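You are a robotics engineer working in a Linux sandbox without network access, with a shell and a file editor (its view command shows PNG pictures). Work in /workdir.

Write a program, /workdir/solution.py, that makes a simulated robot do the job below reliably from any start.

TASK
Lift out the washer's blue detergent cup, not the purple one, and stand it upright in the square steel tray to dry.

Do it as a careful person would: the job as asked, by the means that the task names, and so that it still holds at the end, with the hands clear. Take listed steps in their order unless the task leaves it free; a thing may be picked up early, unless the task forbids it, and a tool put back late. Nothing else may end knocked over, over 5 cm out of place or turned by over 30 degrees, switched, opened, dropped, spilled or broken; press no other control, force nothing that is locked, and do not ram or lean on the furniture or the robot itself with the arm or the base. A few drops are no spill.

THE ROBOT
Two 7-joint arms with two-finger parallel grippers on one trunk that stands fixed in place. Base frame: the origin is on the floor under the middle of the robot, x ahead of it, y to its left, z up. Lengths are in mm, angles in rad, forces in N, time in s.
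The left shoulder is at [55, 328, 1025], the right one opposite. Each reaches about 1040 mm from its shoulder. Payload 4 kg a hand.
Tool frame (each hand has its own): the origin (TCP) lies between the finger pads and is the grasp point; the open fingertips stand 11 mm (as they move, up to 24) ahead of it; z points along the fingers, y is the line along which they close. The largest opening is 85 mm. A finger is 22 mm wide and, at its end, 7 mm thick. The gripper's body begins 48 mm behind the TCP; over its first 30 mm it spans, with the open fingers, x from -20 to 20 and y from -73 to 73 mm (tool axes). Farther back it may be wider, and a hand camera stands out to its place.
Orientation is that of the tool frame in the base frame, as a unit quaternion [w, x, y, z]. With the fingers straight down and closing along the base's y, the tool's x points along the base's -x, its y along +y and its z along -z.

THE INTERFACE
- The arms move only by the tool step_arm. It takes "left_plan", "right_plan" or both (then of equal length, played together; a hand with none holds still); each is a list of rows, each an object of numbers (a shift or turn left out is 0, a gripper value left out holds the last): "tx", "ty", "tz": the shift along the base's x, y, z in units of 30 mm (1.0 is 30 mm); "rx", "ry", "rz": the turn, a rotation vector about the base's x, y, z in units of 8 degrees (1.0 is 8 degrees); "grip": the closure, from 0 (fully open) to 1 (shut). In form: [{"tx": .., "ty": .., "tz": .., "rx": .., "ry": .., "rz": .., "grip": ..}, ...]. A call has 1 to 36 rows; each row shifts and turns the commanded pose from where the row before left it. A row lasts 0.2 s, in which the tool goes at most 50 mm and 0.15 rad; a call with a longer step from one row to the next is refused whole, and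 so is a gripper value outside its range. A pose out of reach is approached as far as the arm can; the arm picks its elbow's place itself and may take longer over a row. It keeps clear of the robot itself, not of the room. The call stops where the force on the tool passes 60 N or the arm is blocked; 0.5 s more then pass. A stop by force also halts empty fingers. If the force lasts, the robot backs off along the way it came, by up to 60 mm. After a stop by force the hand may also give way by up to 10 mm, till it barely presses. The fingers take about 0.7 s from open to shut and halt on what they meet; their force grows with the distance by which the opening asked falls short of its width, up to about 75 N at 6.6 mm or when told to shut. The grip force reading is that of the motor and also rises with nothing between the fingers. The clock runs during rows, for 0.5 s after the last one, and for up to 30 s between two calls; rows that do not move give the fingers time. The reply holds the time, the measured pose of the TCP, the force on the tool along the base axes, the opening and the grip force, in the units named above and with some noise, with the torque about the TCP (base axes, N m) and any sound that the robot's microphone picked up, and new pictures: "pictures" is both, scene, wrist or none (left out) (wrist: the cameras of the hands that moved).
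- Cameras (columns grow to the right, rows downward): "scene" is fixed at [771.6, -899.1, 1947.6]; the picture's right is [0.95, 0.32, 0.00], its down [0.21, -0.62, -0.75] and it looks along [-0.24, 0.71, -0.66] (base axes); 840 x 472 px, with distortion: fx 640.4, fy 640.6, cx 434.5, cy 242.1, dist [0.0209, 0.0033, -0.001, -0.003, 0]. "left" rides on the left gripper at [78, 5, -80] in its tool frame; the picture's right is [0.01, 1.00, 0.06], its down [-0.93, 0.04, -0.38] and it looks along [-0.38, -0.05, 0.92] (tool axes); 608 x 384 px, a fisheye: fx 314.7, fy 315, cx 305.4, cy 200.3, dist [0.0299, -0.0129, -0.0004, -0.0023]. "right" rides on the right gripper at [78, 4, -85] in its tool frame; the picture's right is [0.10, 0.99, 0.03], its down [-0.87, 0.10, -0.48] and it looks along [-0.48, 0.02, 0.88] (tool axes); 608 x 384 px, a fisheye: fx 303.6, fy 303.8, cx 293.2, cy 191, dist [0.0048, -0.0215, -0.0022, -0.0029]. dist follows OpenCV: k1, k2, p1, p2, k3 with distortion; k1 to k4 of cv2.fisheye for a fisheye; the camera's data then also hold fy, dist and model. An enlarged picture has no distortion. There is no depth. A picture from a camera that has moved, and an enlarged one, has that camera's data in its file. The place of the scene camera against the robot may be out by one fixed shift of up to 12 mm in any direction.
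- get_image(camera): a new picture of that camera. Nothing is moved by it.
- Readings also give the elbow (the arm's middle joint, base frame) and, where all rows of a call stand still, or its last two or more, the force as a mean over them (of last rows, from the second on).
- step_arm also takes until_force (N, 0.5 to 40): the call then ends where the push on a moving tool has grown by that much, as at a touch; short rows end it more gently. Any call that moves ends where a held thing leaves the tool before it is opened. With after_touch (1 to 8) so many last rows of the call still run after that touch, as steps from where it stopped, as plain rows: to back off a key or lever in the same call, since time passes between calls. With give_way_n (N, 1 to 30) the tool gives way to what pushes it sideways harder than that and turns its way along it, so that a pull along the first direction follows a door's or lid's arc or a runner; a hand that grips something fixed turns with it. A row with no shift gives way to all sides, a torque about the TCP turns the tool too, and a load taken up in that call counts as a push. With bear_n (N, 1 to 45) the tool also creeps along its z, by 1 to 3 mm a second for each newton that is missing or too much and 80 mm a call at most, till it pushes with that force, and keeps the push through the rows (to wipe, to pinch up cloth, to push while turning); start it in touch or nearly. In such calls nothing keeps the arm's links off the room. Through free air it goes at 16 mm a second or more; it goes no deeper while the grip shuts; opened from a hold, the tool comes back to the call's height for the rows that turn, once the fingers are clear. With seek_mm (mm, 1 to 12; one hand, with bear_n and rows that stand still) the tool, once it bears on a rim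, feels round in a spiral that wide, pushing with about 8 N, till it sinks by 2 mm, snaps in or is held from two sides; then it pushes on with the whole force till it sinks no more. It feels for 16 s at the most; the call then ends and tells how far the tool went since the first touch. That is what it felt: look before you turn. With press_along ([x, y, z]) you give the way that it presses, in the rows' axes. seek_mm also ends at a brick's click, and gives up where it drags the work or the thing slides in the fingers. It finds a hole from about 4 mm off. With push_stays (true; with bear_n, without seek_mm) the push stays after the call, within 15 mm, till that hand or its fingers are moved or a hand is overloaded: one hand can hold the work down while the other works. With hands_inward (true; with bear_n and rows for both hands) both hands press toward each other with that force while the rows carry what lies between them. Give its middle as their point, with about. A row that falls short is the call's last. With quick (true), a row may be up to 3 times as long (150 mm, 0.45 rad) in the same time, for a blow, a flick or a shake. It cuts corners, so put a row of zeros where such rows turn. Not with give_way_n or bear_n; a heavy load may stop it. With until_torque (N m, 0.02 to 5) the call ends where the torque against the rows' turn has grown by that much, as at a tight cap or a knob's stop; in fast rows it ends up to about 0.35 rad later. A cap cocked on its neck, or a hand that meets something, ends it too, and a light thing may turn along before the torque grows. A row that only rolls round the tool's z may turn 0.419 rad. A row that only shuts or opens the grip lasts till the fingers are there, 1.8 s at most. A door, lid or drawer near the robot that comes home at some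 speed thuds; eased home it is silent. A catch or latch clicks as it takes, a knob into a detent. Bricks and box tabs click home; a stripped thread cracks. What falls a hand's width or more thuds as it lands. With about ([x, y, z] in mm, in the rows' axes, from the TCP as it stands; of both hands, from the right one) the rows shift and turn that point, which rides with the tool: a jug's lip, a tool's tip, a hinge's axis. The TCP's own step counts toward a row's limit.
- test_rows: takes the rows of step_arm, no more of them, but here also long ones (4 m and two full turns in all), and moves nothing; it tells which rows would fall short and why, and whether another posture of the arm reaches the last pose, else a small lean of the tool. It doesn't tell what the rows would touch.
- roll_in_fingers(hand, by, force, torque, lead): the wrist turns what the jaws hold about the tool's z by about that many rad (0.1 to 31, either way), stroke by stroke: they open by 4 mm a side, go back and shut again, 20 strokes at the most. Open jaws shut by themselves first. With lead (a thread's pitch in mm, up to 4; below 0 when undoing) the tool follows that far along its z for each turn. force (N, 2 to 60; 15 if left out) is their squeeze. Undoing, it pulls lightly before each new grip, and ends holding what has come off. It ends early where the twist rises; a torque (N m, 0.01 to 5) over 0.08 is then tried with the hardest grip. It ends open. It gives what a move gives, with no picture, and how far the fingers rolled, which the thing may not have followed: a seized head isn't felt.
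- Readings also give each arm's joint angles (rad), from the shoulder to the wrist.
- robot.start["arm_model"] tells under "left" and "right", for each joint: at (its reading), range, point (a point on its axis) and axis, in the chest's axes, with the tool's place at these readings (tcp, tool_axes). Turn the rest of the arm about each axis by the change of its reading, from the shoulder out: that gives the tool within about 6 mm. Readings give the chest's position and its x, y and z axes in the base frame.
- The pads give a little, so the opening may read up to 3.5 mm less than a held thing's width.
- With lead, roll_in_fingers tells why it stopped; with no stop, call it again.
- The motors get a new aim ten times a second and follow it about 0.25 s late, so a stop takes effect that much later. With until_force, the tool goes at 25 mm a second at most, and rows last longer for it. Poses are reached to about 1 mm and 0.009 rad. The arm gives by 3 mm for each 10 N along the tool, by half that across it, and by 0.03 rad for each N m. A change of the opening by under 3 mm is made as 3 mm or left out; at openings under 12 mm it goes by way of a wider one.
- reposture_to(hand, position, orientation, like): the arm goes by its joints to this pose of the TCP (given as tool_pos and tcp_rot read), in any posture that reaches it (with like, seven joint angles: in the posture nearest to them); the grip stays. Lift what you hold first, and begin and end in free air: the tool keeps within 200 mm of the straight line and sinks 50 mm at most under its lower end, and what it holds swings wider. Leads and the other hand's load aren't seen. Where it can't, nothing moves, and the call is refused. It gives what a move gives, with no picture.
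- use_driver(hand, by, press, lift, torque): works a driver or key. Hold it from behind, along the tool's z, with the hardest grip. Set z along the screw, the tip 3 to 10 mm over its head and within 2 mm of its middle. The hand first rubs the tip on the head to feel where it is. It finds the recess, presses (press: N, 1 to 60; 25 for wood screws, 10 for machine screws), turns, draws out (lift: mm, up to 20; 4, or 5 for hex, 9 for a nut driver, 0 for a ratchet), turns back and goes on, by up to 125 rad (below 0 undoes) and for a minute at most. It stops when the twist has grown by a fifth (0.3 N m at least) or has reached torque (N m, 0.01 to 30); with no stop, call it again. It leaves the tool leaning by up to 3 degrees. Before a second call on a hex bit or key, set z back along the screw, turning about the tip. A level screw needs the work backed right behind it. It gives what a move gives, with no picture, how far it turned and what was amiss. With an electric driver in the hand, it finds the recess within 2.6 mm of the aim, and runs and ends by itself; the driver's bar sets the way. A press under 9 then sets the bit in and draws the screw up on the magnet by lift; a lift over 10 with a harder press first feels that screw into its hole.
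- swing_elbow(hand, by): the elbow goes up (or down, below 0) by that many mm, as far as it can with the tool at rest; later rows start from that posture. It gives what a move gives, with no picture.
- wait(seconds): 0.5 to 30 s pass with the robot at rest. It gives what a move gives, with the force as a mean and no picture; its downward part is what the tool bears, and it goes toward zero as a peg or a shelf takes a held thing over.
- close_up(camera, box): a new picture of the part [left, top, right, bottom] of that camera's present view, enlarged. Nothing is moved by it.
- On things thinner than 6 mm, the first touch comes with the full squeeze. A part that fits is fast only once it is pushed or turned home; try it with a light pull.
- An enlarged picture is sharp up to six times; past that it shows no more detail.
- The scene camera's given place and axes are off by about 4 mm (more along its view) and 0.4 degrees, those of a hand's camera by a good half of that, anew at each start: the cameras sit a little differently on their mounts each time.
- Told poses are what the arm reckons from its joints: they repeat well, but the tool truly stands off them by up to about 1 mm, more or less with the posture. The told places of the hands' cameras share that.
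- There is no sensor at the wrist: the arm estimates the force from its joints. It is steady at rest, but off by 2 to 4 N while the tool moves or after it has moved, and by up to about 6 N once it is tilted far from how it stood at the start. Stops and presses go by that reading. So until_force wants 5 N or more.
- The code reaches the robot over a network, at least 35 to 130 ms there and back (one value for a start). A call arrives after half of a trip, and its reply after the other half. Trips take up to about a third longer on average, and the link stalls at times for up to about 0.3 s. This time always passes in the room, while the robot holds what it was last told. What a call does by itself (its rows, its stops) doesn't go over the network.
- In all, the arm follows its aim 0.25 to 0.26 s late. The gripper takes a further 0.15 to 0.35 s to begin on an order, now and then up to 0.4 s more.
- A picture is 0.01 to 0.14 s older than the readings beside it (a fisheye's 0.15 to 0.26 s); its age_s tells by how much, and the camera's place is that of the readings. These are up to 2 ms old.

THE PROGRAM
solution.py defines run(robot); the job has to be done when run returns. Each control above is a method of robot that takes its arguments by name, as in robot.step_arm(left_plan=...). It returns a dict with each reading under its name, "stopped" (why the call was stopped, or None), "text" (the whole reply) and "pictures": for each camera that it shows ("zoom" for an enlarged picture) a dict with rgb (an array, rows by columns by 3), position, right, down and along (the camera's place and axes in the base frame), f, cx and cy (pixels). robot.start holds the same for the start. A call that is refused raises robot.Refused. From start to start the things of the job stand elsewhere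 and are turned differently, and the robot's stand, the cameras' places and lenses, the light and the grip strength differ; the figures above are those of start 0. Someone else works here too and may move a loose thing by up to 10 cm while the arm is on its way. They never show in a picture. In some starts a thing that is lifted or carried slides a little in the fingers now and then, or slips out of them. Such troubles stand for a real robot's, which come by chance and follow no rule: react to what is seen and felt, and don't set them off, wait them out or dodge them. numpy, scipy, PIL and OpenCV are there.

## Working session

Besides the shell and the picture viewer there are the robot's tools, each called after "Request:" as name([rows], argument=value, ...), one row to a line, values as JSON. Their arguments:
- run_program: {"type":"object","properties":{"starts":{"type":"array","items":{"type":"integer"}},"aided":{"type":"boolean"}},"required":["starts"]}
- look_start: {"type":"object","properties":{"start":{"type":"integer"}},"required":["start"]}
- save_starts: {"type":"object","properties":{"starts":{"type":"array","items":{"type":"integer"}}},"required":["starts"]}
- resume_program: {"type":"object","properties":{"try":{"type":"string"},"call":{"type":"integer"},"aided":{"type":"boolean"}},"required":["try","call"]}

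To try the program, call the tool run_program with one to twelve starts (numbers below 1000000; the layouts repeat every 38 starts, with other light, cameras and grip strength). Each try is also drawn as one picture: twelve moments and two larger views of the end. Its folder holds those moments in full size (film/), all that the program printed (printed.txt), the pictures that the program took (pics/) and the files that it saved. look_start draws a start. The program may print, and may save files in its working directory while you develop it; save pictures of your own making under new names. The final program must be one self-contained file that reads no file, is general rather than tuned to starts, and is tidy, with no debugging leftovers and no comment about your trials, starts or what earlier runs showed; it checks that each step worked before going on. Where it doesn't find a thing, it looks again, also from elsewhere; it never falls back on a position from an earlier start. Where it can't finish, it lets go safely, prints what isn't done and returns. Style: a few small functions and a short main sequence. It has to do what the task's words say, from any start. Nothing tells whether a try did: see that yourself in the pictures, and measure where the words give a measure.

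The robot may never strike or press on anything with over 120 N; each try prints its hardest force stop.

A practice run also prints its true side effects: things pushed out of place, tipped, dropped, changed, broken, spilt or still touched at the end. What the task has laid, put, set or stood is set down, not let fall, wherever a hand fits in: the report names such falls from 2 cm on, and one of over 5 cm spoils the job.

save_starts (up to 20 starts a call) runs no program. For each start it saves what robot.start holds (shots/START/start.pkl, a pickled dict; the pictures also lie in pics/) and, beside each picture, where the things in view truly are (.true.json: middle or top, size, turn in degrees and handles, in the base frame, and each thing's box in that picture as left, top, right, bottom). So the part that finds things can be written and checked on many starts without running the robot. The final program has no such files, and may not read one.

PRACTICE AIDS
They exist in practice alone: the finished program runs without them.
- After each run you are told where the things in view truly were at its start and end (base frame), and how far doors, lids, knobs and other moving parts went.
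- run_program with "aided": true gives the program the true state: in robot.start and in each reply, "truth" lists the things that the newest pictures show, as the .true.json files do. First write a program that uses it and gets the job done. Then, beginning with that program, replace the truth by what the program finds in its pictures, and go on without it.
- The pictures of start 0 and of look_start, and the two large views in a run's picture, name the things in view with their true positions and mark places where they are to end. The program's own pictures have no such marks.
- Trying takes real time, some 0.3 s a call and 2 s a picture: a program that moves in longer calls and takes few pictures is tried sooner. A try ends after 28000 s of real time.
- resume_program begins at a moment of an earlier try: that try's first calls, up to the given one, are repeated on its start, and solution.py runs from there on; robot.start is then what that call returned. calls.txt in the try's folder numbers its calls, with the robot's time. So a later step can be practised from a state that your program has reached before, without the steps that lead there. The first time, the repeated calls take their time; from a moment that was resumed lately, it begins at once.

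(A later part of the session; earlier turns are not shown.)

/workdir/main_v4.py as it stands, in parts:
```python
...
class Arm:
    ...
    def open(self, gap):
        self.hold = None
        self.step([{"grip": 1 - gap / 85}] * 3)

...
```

Request:
run_program(starts=[4047,4048,4049,4050,4051,4052,4053,4054,4055,4056])

```text
start 4047: the program ran to its end; ended at 93 s after 52 calls; force stops 0; side effects: none; picture: runs/043_start4047/film.png
truly, at the start (base frame, mm): detergent cup middle [543.0, 118.0, 1240.0], turned -94.0 degrees; steel tray middle [775.0, -126.0, 1337.0], turned -122.0 degrees; washer program dial middle [618.0, -351.0, 1256.0], turned to 0.0 degrees (shut 0.0, open 280.0); washer dispenser drawer middle [513.0, 106.0, 1240.0], slid to 201.5 (shut 0.0, open 215.0); softener cup middle [645.0, 111.0, 1240.0], turned -94.0 degrees; light switch middle [603.0, 653.0, 1184.0], turned to 25.0 degrees (shut -25.0, open 25.0); dryer water drawer middle [666.0, -598.0, 1240.0], slid to 0.0 (shut 0.0, open 215.0); washer door middle [644.0, -131.0, 891.0], turned to 0.0 degrees (shut 0.0, open 105.0); exhaust fan switch middle [649.0, 650.0, 1176.0], turned to -25.0 degrees (shut -25.0, open 25.0)
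truly, at the end (base frame, mm): detergent cup middle [752.0, -134.0, 1352.0], turned -172.0 degrees; steel tray middle [775.0, -126.0, 1337.0], turned -122.0 degrees; washer dispenser drawer middle [513.0, 106.0, 1240.0], slid to 201.3 (shut 0.0, open 215.0); washer start button middle [633.0, -215.0, 1227.0], slid to -0.0 (shut 0.0, open 2.0); washer program dial middle [618.0, -351.0, 1256.0], turned to 0.0 degrees (shut 0.0, open 280.0); washer signal button middle [637.0, -158.0, 1227.0], slid to -0.0 (shut 0.0, open 2.0); washer spin speed button middle [639.0, -115.0, 1227.0], slid to -0.0 (shut 0.0, open 2.0); washer temperature button middle [643.0, -72.0, 1227.0], slid to -0.0 (shut 0.0, open 2.0); washer power button middle [647.0, -25.0, 1227.0], slid to -0.0 (shut 0.0, open 2.0); softener cup middle [645.0, 112.0, 1240.0], turned -94.0 degrees; light switch middle [603.0, 653.0, 1184.0], turned to 25.0 degrees (shut -25.0, open 25.0); exhaust fan switch middle [649.0, 650.0, 1176.0], turned to -25.0 degrees (shut -25.0, open 25.0)
truly, parts that move: washer program dial turns from 0 (shut) to 280 (open) degrees: 0 at the start, 0 to 0 on the way, 0 at the end; washer dispenser drawer slides from 0 (shut) to 215 (open) mm: 201.5 at the start, 201.3 to 201.5 on the way, 201.3 at the end; light switch turns from -25 (shut) to 25 (open) degrees: 25 at the start, 25 to 25 on the way, 25 at the end; dryer water drawer slides from 0 (shut) to 215 (open) mm: 0 at the start, 0 to 0 on the way, 0 at the end; washer door turns from 0 (shut) to 105 (open) degrees: 0 at the start, 0 to 0 on the way, 0 at the end; exhaust fan switch turns from -25 (shut) to 25 (open) degrees: -25 at the start, -25 to -25 on the way, -25 at the end; washer start button slides from 0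 (shut) to 2 (open) mm: -0 at the start, -0 to -0 on the way, -0 at the end; washer signal button slides from 0 (shut) to 2 (open) mm: -0 at the start, -0 to -0 on the way, -0 at the end
The blue cup stands upright in the tray.

start 4048: the program ran to its end; ended at 96 s after 52 calls; force stops 0; side effects: none; picture: runs/043_start4048/film.png
truly, at the start (base frame, mm): detergent cup middle [805.0, 131.0, 1241.0], turned -140.0 degrees; steel tray middle [786.0, -384.0, 1339.0], turned -44.0 degrees; dryer water drawer middle [438.0, -479.0, 1242.0], slid to 0.0 (shut 0.0, open 215.0); dryer door middle [233.0, -593.0, 892.0], turned to 0.0 degrees (shut 0.0, open 105.0)
truly, at the end (base frame, mm): detergent cup middle [783.0, -382.0, 1353.0], turned -179.0 degrees; steel tray middle [786.0, -384.0, 1339.0], turned -44.0 degrees; washer program dial middle [568.0, -263.0, 1257.0], turned to 0.0 degrees (shut 0.0, open 280.0); washer signal button middle [711.0, -132.0, 1228.0], slid to -0.0 (shut 0.0, open 2.0); washer spin speed button middle [742.0, -102.0, 1228.0], slid to -0.0 (shut 0.0, open 2.0)
truly, parts that move: dryer water drawer slides from 0 (shut) to 215 (open) mm: 0 at the start, 0 to 0 on the way, 0 at the end; dryer door turns from 0 (shut) to 105 (open) degrees: 0 at the start, 0 to 0 on the way, 0 at the end; washer start button slides from 0 (shut) to 2 (open) mm: -0 at the start, -0 to -0 on the way, -0 at the end; washer dispenser drawer slides from 0 (shut) to 215 (open) mm: 215 at the start, 215 to 215 on the way, 215 at the end; washer temperature button slides from 0 (shut) to 2 (open) mm: -0 at the start, -0 to -0 on the way, -0 at the end; washer power button slides from 0 (shut) to 2 (open) mm: -0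 at the start, -0 to -0 on the way, -0 at the end; washer door turns from 0 (shut) to 105 (open) degrees: 0 at the start, 0 to 0 on the way, 0 at the end; washer program dial turns from 0 (shut) to 280 (open) degrees: 0 at the start, 0 to 0 on the way, 0 at the end
The blue cup stands upright in the tray.

start 4049: the program ran to its end; ended at 86 s after 49 calls; force stops 0; side effects: none; picture: runs/043_start4049/film.png
truly, at the start (base frame, mm): detergent cup middle [770.0, 108.0, 1234.0], turned -138.0 degrees; steel tray middle [782.0, -334.0, 1331.0], turned -111.0 degrees; washer program dial middle [503.0, -267.0, 1250.0], turned to 0.0 degrees (shut 0.0, open 280.0); dryer water drawer middle [364.0, -477.0, 1234.0], slid to 0.0 (shut 0.0, open 215.0); washer door middle [677.0, -128.0, 885.0], turned to 0.0 degrees (shut 0.0, open 105.0); washer dispenser drawer middle [751.0, 130.0, 1234.0], slid to 198.7 (shut 0.0, open 215.0)
truly, at the end (base frame, mm): detergent cup middle [779.0, -336.0, 1346.0], turned 172.0 degrees; steel tray middle [782.0, -334.0, 1331.0], turned -111.0 degrees; washer program dial middle [503.0, -267.0, 1250.0], turned to 0.0 degrees (shut 0.0, open 280.0); dryer water drawer middle [364.0, -477.0, 1234.0], slid to 0.0 (shut 0.0, open 215.0); washer dispenser drawer middle [751.0, 131.0, 1234.0], slid to 198.7 (shut 0.0, open 215.0)
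truly, parts that move: washer program dial turns from 0 (shut) to 280 (open) degrees: 0 at the start, 0 to 0 on the way, 0 at the end; dryer water drawer slides from 0 (shut) to 215 (open) mm: 0 at the start, 0 to 0 on the way, 0 at the end; washer door turns from 0 (shut) to 105 (open) degrees: 0 at the start, 0 to 0 on the way, 0 at the end; washer dispenser drawer slides from 0 (shut) to 215 (open) mm: 198.7 at the start, 198.7 to 198.7 on the way, 198.7 at the end; washer power button slides from 0 (shut) to 2 (open) mm: -0 at the start, -0 to -0 on the way, -0 at the end; washer temperature button slides from 0 (shut) to 2 (open) mm: -0 at the start, -0 to -0 on the way, -0 at the end
The blue cup stands upright in the tray.

start 4050: the program ran to its end; ended at 97 s after 52 calls; force stops 0; side effects: none; picture: runs/043_start4050/film.png
truly, at the start (base frame, mm): detergent cup middle [475.0, 286.0, 1249.0], turned -89.0 degrees; steel tray middle [779.0, -117.0, 1346.0], turned 11.0 degrees; washer dispenser drawer middle [445.0, 285.0, 1249.0], slid to 206.6 (shut 0.0, open 215.0); softener cup middle [577.0, 288.0, 1249.0], turned -89.0 degrees; dryer door middle [614.0, -629.0, 900.0], turned to 0.0 degrees (shut 0.0, open 105.0)
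truly, at the end (base frame, mm): detergent cup middle [777.0, -118.0, 1361.0], turned -170.0 degrees; steel tray middle [779.0, -117.0, 1346.0], turned 11.0 degrees; washer dispenser drawer middle [445.0, 285.0, 1249.0], slid to 206.8 (shut 0.0, open 215.0); softener cup middle [575.0, 287.0, 1249.0], turned -89.0 degrees; washer program dial middle [598.0, -160.0, 1265.0], turned to 0.0 degrees (shut 0.0, open 280.0); washer start button middle [600.0, -23.0, 1236.0], slid to -0.0 (shut 0.0, open 2.0); washer power button middle [596.0, 167.0, 1236.0], slid to -0.0 (shut 0.0, open 2.0); dryer water drawer middle [669.0, -401.0, 1249.0], slid to 0.0 (shut 0.0, open 215.0); washer signal button middle [598.0, 34.0, 1236.0], slid to -0.0 (shut 0.0, open 2.0); washer spin speed button middle [597.0, 77.0, 1236.0], slid to -0.0 (shut 0.0, open 2.0); washer temperature button middle [596.0, 120.0, 1236.0], slid to -0.0 (shut 0.0, open 2.0); dryer power button middle [613.0, -524.0, 1236.0], slid to -0.0 (shut 0.0, open 2.0)
truly, parts that move: washer dispenser drawer slides from 0 (shut) to 215 (open) mm: 206.6 at the start, 206.6 to 206.8 on the way, 206.8 at the end; dryer door turns from 0 (shut) to 105 (open) degrees: 0 at the start, 0 to 0 on the way, 0 at the end; washer program dial turns from 0 (shut) to 280 (open) degrees: 0 at the start, 0 to 0 on the way, 0 at the end; washer start button slides from 0 (shut) to 2 (open) mm: -0 at the start, -0 to -0 on the way, -0 at the end; washer signal button slides from 0 (shut) to 2 (open) mm: -0 at the start, -0 to -0 on the way, -0 at the end; washer spin speed button slides from 0 (shut) to 2 (open) mm: -0 at the start, -0 to -0 on the way, -0 at the end; washer power button slides from 0 (shut) to 2 (open) mm: -0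 at the start, -0 to -0 on the way, -0 at the end; exhaust fan switch turns from -25 (shut) to 25 (open) degrees: -25 at the start, -25 to -25 on the way, -25 at the end
The blue cup stands upright in the tray.

start 4051: the program ran to its end; ended at 90 s after 52 calls; force stops 0; side effects: none; picture: runs/043_start4051/film.png
truly, at the start (base frame, mm): detergent cup middle [470.0, 584.0, 1237.0], turned -91.0 degrees; steel tray middle [773.0, 484.0, 1335.0], turned -24.0 degrees; washer dispenser drawer middle [440.0, 584.0, 1238.0], slid to 196.8 (shut 0.0, open 215.0); dryer door middle [566.0, -335.0, 888.0], turned to 0.0 degrees (shut 0.0, open 105.0); dryer program dial middle [558.0, -558.0, 1253.0], turned to 0.0 degrees (shut 0.0, open 280.0); washer door middle [580.0, 356.0, 888.0], turned to 0.0 degrees (shut 0.0, open 105.0); softener cup middle [572.0, 583.0, 1237.0], turned -91.0 degrees; dryer water drawer middle [629.0, -110.0, 1238.0], slid to 0.0 (shut 0.0, open 215.0)
truly, at the end (base frame, mm): detergent cup middle [756.0, 460.0, 1349.0], turned 176.0 degrees; steel tray middle [773.0, 484.0, 1335.0], turned -24.0 degrees; washer dispenser drawer middle [440.0, 584.0, 1238.0], slid to 196.8 (shut 0.0, open 215.0); dryer door middle [566.0, -335.0, 888.0], turned to 0.0 degrees (shut 0.0, open 105.0); softener cup middle [572.0, 583.0, 1237.0], turned -91.0 degrees; dryer program dial middle [558.0, -558.0, 1253.0], turned to 0.0 degrees (shut 0.0, open 280.0); dryer water drawer middle [629.0, -110.0, 1238.0], slid to 0.0 (shut 0.0, open 215.0)
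truly, parts that move: washer dispenser drawer slides from 0 (shut) to 215 (open) mm: 196.8 at the start, 196.8 to 196.8 on the way, 196.8 at the end; dryer door turns from 0 (shut) to 105 (open) degrees: 0 at the start, 0 to 0 on the way, 0 at the end; dryer program dial turns from 0 (shut) to 280 (open) degrees: 0 at the start, 0 to 0 on the way, 0 at the end; washer door turns from 0 (shut) to 105 (open) degrees: 0 at the start, 0 to 0 on the way, 0 at the end; dryer water drawer slides from 0 (shut) to 215 (open) mm: 0 at the start, 0 to 0 on the way, 0 at the end; dryer dry level button slides from 0 (shut) to 2 (open) mm: -0 at the start, -0 to -0 on the way, -0 at the end; dryer temperature button slides from 0 (shut) to 2 (open) mm: -0 at the start, -0 to -0 on the way, -0 at the end; dryer power button slides from 0 (shut) to 2 (open) mm: -0 at the start, -0 to -0 on the way, -0 at the end
The blue cup stands upright in the tray.

start 4052: the program ran to its end; ended at 92 s after 52 calls; force stops 0; side effects: none; picture: runs/043_start4052/film.png
truly, at the start (base frame, mm): detergent cup middle [579.0, -8.0, 1247.0], turned -92.0 degrees; steel tray middle [846.0, -70.0, 1344.0], turned 103.0 degrees; light switch middle [621.0, 543.0, 1191.0], turned to 25.0 degrees (shut -25.0, open 25.0); plant room door knob middle [403.0, 584.0, 875.0], turned to -0.0 degrees (shut 0.0, open 55.0); exhaust fan switch middle [667.0, 541.0, 1183.0], turned to -25.0 degrees (shut -25.0, open 25.0); plant room door latch bolt middle [469.0, 580.0, 875.0], slid to -0.0 (shut 0.0, open 14.0); washer dispenser drawer middle [549.0, -7.0, 1247.0], slid to 205.3 (shut 0.0, open 215.0); washer door middle [694.0, -239.0, 898.0], turned to 0.0 degrees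 (shut 0.0, open 105.0); plant room door middle [72.0, 594.0, 1038.0], turned to 0.0 degrees (shut 0.0, open 95.0)
truly, at the end (base frame, mm): detergent cup middle [840.0, -102.0, 1359.0], turned -170.0 degrees; steel tray middle [846.0, -70.0, 1344.0], turned 103.0 degrees; washer dispenser drawer middle [549.0, -7.0, 1247.0], slid to 205.3 (shut 0.0, open 215.0); washer temperature button middle [690.0, -180.0, 1234.0], slid to -0.0 (shut 0.0, open 2.0); washer spin speed button middle [688.0, -223.0, 1234.0], slid to -0.0 (shut 0.0, open 2.0); light switch middle [621.0, 543.0, 1191.0], turned to 25.0 degrees (shut -25.0, open 25.0); washer power button middle [692.0, -133.0, 1234.0], slid to -0.0 (shut 0.0, open 2.0); washer signal button middle [687.0, -266.0, 1234.0], slid to -0.0 (shut 0.0, open 2.0); plant room door knob middle [403.0, 584.0, 875.0], turned to -0.0 degrees (shut 0.0, open 55.0); softener cup middle [680.0, -11.0, 1247.0], turned -92.0 degrees; exhaust fan switch middle [667.0, 541.0, 1183.0], turned to -25.0 degrees (shut -25.0, open 25.0); washer program dial middle [676.0, -460.0, 1263.0], turned to 0.0 degrees (shut 0.0, open 280.0); plant room door middle [72.0, 594.0, 1038.0], turned to 0.0 degrees (shut 0.0, open 95.0)
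truly, parts that move: light switch turns from -25 (shut) to 25 (open) degrees: 25 at the start, 25 to 25 on the way, 25 at the end; plant room door knob turns from 0 (shut) to 55 (open) degrees: -0 at the start, -0 to -0 on the way, -0 at the end; exhaust fan switch turns from -25 (shut) to 25 (open) degrees: -25 at the start, -25 to -25 on the way, -25 at the end; plant room door latch bolt slides from 0 (shut) to 14 (open) mm: -0 at the start, -0 to -0 on the way, -0 at the end; washer dispenser drawer slides from 0 (shut) to 215 (open) mm: 205.3 at the start, 205.3 to 205.4 on the way, 205.3 at the end; washer door turns from 0 (shut) to 105 (open) degrees: 0 at the start, 0 to 0 on the way, 0 at the end; plant room door turns from 0 (shut) to 95 (open) degrees: 0 at the start, 0 to 0 on the way, 0 at the end; washer signal button slides from 0 (shut) to 2 (open) mm: -0 at the start, -0 to -0 on the way, -0 at the end
The blue cup stands upright in the tray.

start 4053: the program ran to its end; ended at 85 s after 52 calls; force stops 0; side effects: none; picture: runs/043_start4053/film.png
truly, at the start (base frame, mm): detergent cup middle [749.0, 46.0, 1252.0], turned -142.0 degrees; steel tray middle [737.0, -267.0, 1349.0], turned -54.0 degrees; washer door middle [646.0, -189.0, 903.0], turned to 0.0 degrees (shut 0.0, open 105.0)
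truly, at the end (base frame, mm): detergent cup middle [739.0, -266.0, 1364.0], turned 177.0 degrees; steel tray middle [737.0, -267.0, 1349.0], turned -54.0 degrees; washer start button middle [576.0, -237.0, 1239.0], slid to -0.0 (shut 0.0, open 2.0); washer signal button middle [620.0, -201.0, 1239.0], slid to -0.0 (shut 0.0, open 2.0); washer spin speed button middle [654.0, -175.0, 1239.0], slid to -0.0 (shut 0.0, open 2.0); washer temperature button middle [688.0, -148.0, 1239.0], slid to -0.0 (shut 0.0, open 2.0); washer power button middle [725.0, -120.0, 1239.0], slid to -0.0 (shut 0.0, open 2.0)
truly, parts that move: washer door turns from 0 (shut) to 105 (open) degrees: 0 at the start, 0 to 0 on the way, 0 at the end; washer dispenser drawer slides from 0 (shut) to 215 (open) mm: 204.7 at the start, 204.7 to 204.7 on the way, 204.7 at the end; washer power button slides from 0 (shut) to 2 (open) mm: -0 at the start, -0 to -0 on the way, -0 at the end; washer temperature button slides from 0 (shut) to 2 (open) mm: -0 at the start, -0 to -0 on the way, -0 at the end; washer start button slides from 0 (shut) to 2 (open) mm: -0 at the start, -0 to -0 on the way, -0 at the end; washer signal button slides from 0 (shut) to 2 (open) mm: -0 at the start, -0 to -0 on the way, -0 at the end; washer spin speed button slides from 0 (shut) to 2 (open) mm: -0 at the start, -0 to -0 on the way, -0 at the end
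The blue cup stands upright in the tray.

start 4054: the program ran to its end; ended at 84 s after 48 calls; force stops 0; side effects: none; picture: runs/043_start4054/film.png
truly, at the start (base frame, mm): detergent cup middle [732.0, 164.0, 1235.0], turned -130.0 degrees; steel tray middle [849.0, -254.0, 1333.0], turned -82.0 degrees; dryer water drawer middle [432.0, -487.0, 1236.0], slid to 0.0 (shut 0.0, open 215.0); washer program dial middle [537.0, -258.0, 1251.0], turned to 0.0 degrees (shut 0.0, open 280.0); washer dispenser drawer middle [709.0, 183.0, 1236.0], slid to 215.0 (shut 0.0, open 215.0); dryer door middle [241.0, -622.0, 886.0], turned to 0.0 degrees (shut 0.0, open 105.0)
truly, at the end (base frame, mm): detergent cup middle [838.0, -261.0, 1347.0], turned 178.0 degrees; steel tray middle [849.0, -254.0, 1333.0], turned -82.0 degrees; washer program dial middle [537.0, -258.0, 1251.0], turned to 0.0 degrees (shut 0.0, open 280.0); washer start button middle [630.0, -156.0, 1222.0], slid to -0.0 (shut 0.0, open 2.0); dryer water drawer middle [432.0, -487.0, 1236.0], slid to 0.0 (shut 0.0, open 215.0); washer dispenser drawer middle [709.0, 183.0, 1236.0], slid to 215.0 (shut 0.0, open 215.0); washer temperature button middle [721.0, -46.0, 1222.0], slid to -0.0 (shut 0.0, open 2.0)
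truly, parts that move: dryer water drawer slides from 0 (shut) to 215 (open) mm: 0 at the start, 0 to 0 on the way, 0 at the end; washer program dial turns from 0 (shut) to 280 (open) degrees: 0 at the start, 0 to 0 on the way, 0 at the end; washer dispenser drawer slides from 0 (shut) to 215 (open) mm: 215 at the start, 215 to 215 on the way, 215 at the end; dryer door turns from 0 (shut) to 105 (open) degrees: 0 at the start, 0 to 0 on the way, 0 at the end; washer temperature button slides from 0 (shut) to 2 (open) mm: -0 at the start, -0 to -0 on the way, -0 at the end; washer power button slides from 0 (shut) to 2 (open) mm: -0 at the start, -0 to -0 on the way, -0 at the end; washer door turns from 0 (shut) to 105 (open) degrees: 0 at the start, 0 to 0 on the way, 0 at the end; washer start button slides from 0 (shut) to 2 (open) mm: -0 at the start, -0 to -0 on the way, -0 at the end
The blue cup stands upright in the tray.

start 4055: the program ran to its end; ended at 91 s after 52 calls; force stops 0; side effects: none; picture: runs/043_start4055/film.png
truly, at the start (base frame, mm): detergent cup middle [721.0, 171.0, 1246.0], turned -135.0 degrees; steel tray middle [791.0, -70.0, 1344.0], turned 124.0 degrees; washer program dial middle [493.0, -215.0, 1262.0], turned to 0.0 degrees (shut 0.0, open 280.0); dryer water drawer middle [367.0, -433.0, 1247.0], slid to 0.0 (shut 0.0, open 215.0); washer spin speed button middle [664.0, -51.0, 1233.0], slid to -0.0 (shut 0.0, open 2.0); washer dispenser drawer middle [710.0, 202.0, 1247.0], slid to 206.0 (shut 0.0, open 215.0); washer temperature button middle [695.0, -21.0, 1233.0], slid to -0.0 (shut 0.0, open 2.0); washer door middle [658.0, -66.0, 897.0], turned to 0.0 degrees (shut 0.0, open 105.0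); dryer door middle [165.0, -551.0, 897.0], turned to 0.0 degrees (shut 0.0, open 105.0)
truly, at the end (base frame, mm): detergent cup middle [769.0, -61.0, 1358.0], turned -160.0 degrees; steel tray middle [791.0, -70.0, 1344.0], turned 124.0 degrees; washer program dial middle [493.0, -215.0, 1262.0], turned to 0.0 degrees (shut 0.0, open 280.0); washer start button middle [594.0, -122.0, 1233.0], slid to -0.0 (shut 0.0, open 2.0); washer signal button middle [634.0, -81.0, 1233.0], slid to -0.0 (shut 0.0, open 2.0); washer spin speed button middle [664.0, -51.0, 1233.0], slid to -0.0 (shut 0.0, open 2.0); washer temperature button middle [695.0, -21.0, 1233.0], slid to -0.0 (shut 0.0, open 2.0); dryer water drawer middle [367.0, -433.0, 1247.0], slid to 0.0 (shut 0.0, open 215.0); washer dispenser drawer middle [710.0, 202.0, 1247.0], slid to 206.0 (shut 0.0, open 215.0); washer power button middle [729.0, 12.0, 1233.0], slid to -0.0 (shut 0.0, open 2.0)
truly, parts that move: washer program dial turns from 0 (shut) to 280 (open) degrees: 0 at the start, 0 to 0 on the way, 0 at the end; dryer water drawer slides from 0 (shut) to 215 (open) mm: 0 at the start, 0 to 0 on the way, 0 at the end; washer spin speed button slides from 0 (shut) to 2 (open) mm: -0 at the start, -0 to -0 on the way, -0 at the end; washer dispenser drawer slides from 0 (shut) to 215 (open) mm: 206 at the start, 206 to 206 on the way, 206 at the end; washer temperature button slides from 0 (shut) to 2 (open) mm: -0 at the start, -0 to -0 on the way, -0 at the end; washer door turns from 0 (shut) to 105 (open) degrees: 0 at the start, 0 to 0 on the way, 0 at the end; dryer door turns from 0 (shut) to 105 (open) degrees: 0 at the start, 0 to 0 on the way, 0 at the end; washer power button slides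 from 0 (shut) to 2 (open) mm: -0 at the start, -0 to -0 on the way, -0 at the end
The blue cup stands upright in the tray.

start 4056: the program ran to its end; ended at 96 s after 52 calls; force stops 0; side effects: none; picture: runs/043_start4056/film.png
truly, at the start (base frame, mm): detergent cup middle [432.0, 704.0, 1234.0], turned -85.0 degrees; steel tray middle [855.0, 533.0, 1331.0], turned 30.0 degrees; washer door middle [572.0, 468.0, 885.0], turned to 0.0 degrees (shut 0.0, open 105.0); dryer door middle [598.0, -222.0, 885.0], turned to 0.0 degrees (shut 0.0, open 105.0); washer dispenser drawer middle [405.0, 688.0, 1234.0], slid to 209.6 (shut 0.0, open 215.0); softener cup middle [537.0, 694.0, 1234.0], turned -87.0 degrees; dryer water drawer middle [648.0, 6.0, 1234.0], slid to 0.0 (shut 0.0, open 215.0)
truly, at the end (base frame, mm): detergent cup middle [838.0, 529.0, 1346.0], turned -165.0 degrees; steel tray middle [855.0, 533.0, 1331.0], turned 30.0 degrees; dryer door middle [598.0, -222.0, 885.0], turned to 0.0 degrees (shut 0.0, open 105.0); softener cup middle [536.0, 694.0, 1234.0], turned -87.0 degrees; washer dispenser drawer middle [405.0, 688.0, 1234.0], slid to 210.0 (shut 0.0, open 215.0)
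truly, parts that move: washer door turns from 0 (shut) to 105 (open) degrees: 0 at the start, 0 to 0 on the way, 0 at the end; dryer door turns from 0 (shut) to 105 (open) degrees: 0 at the start, 0 to 0 on the way, 0 at the end; washer dispenser drawer slides from 0 (shut) to 215 (open) mm: 209.6 at the start, 209.6 to 210 on the way, 210 at the end; dryer water drawer slides from 0 (shut) to 215 (open) mm: 0 at the start, 0 to 0 on the way, 0 at the end; washer power button slides from 0 (shut) to 2 (open) mm: -0 at the start, -0 to -0 on the way, -0 at the end; washer program dial turns from 0 (shut) to 280 (open) degrees: 0 at the start, 0 to 0 on the way, 0 at the end; washer temperature button slides from 0 (shut) to 2 (open) mm: -0 at the start, -0 to -0 on the way, -0 at the end
The blue cup stands upright in the tray.
```

```bash
cd /workdir && cat > ends.py <<'E'
import sys,glob
from PIL import Image,ImageDraw
fs=[f for p in sys.argv[1:] for f in sorted(glob.glob(f'runs/{p}_*/film.png'))]
W,H=420,300;C=4
M=Image.new('RGB',(W*C,H*((len(fs)+C-1)//C)))
for i,f in enumerate(fs):
    im=Image.open(f).convert('RGB').crop((680,620,1212,1000)).resize((W,H))
    ImageDraw.Draw(im).text((4,4),f.split('/')[1],fill='red'); M.paste(im,(W*(i%C),H*(i//C)))
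M.save('v/ends_'+'_'.join(sys.argv[1:])+'.png')
E
python3 ends.py 043; cmp main.py solution.py && echo same
```

```text
same
```

View /workdir/v/ends_043.png

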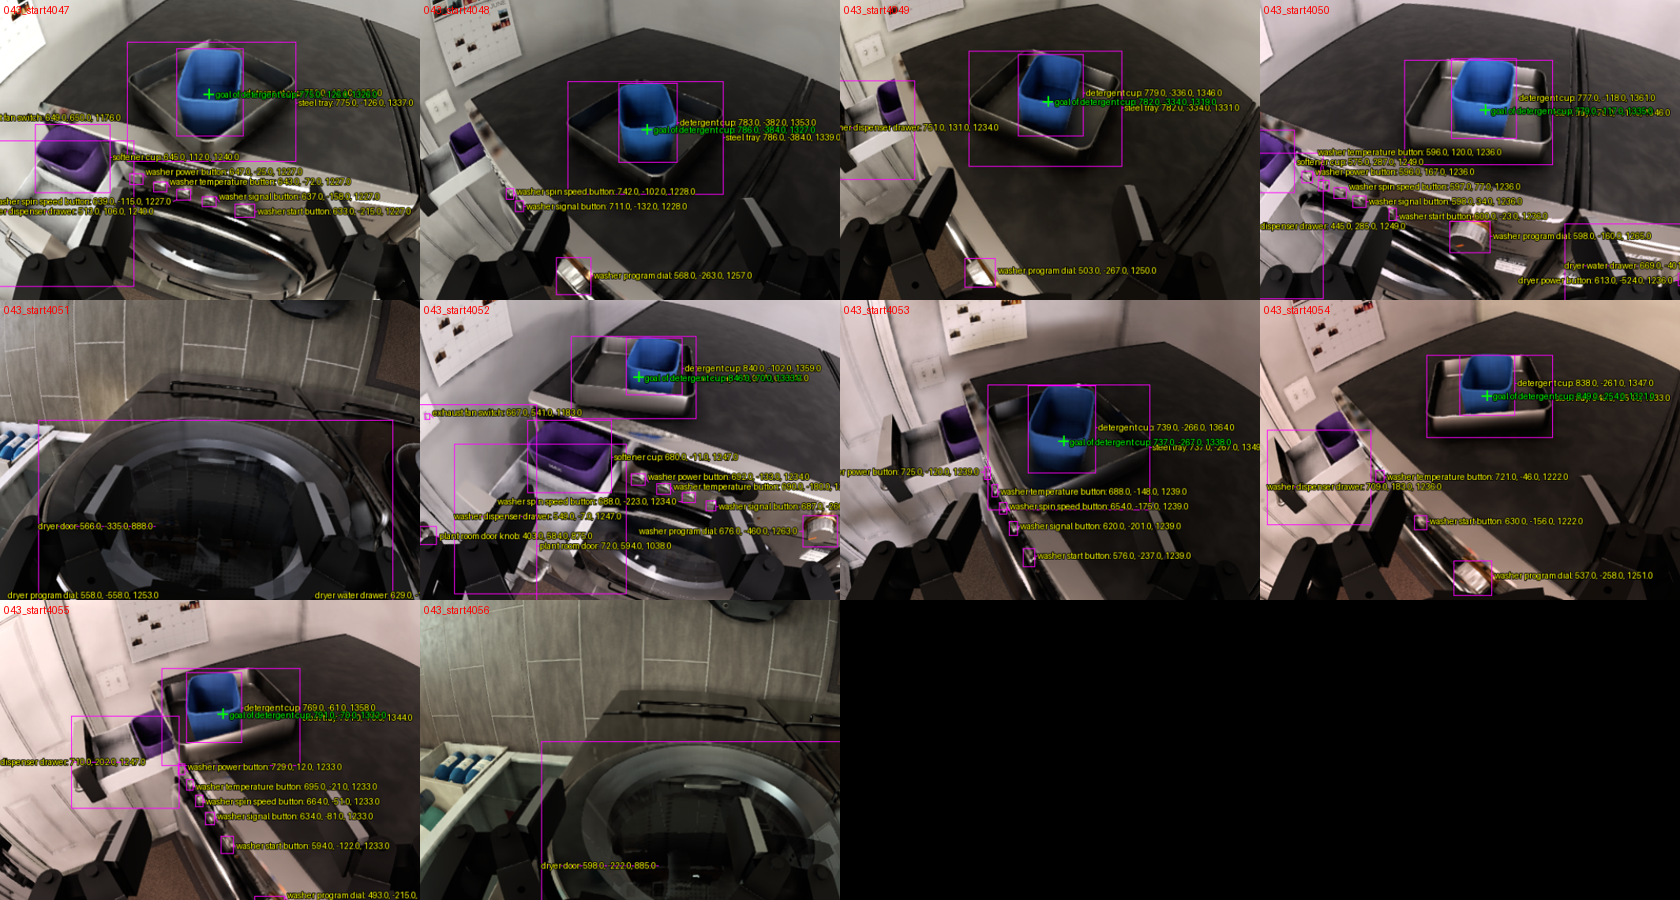

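```bash
cd /workdir && python3 - <<'E'
from PIL import Image
M=Image.new('RGB',(1280,400))
for i,s in enumerate((4051,4056)):
    M.paste(Image.open(f'runs/043_start{s}/film.png').convert('RGB').crop((0,600,640,1000)),(640*i,0))
M.save('v/ends_left_043.png')
E
```

```text
(no output)
```

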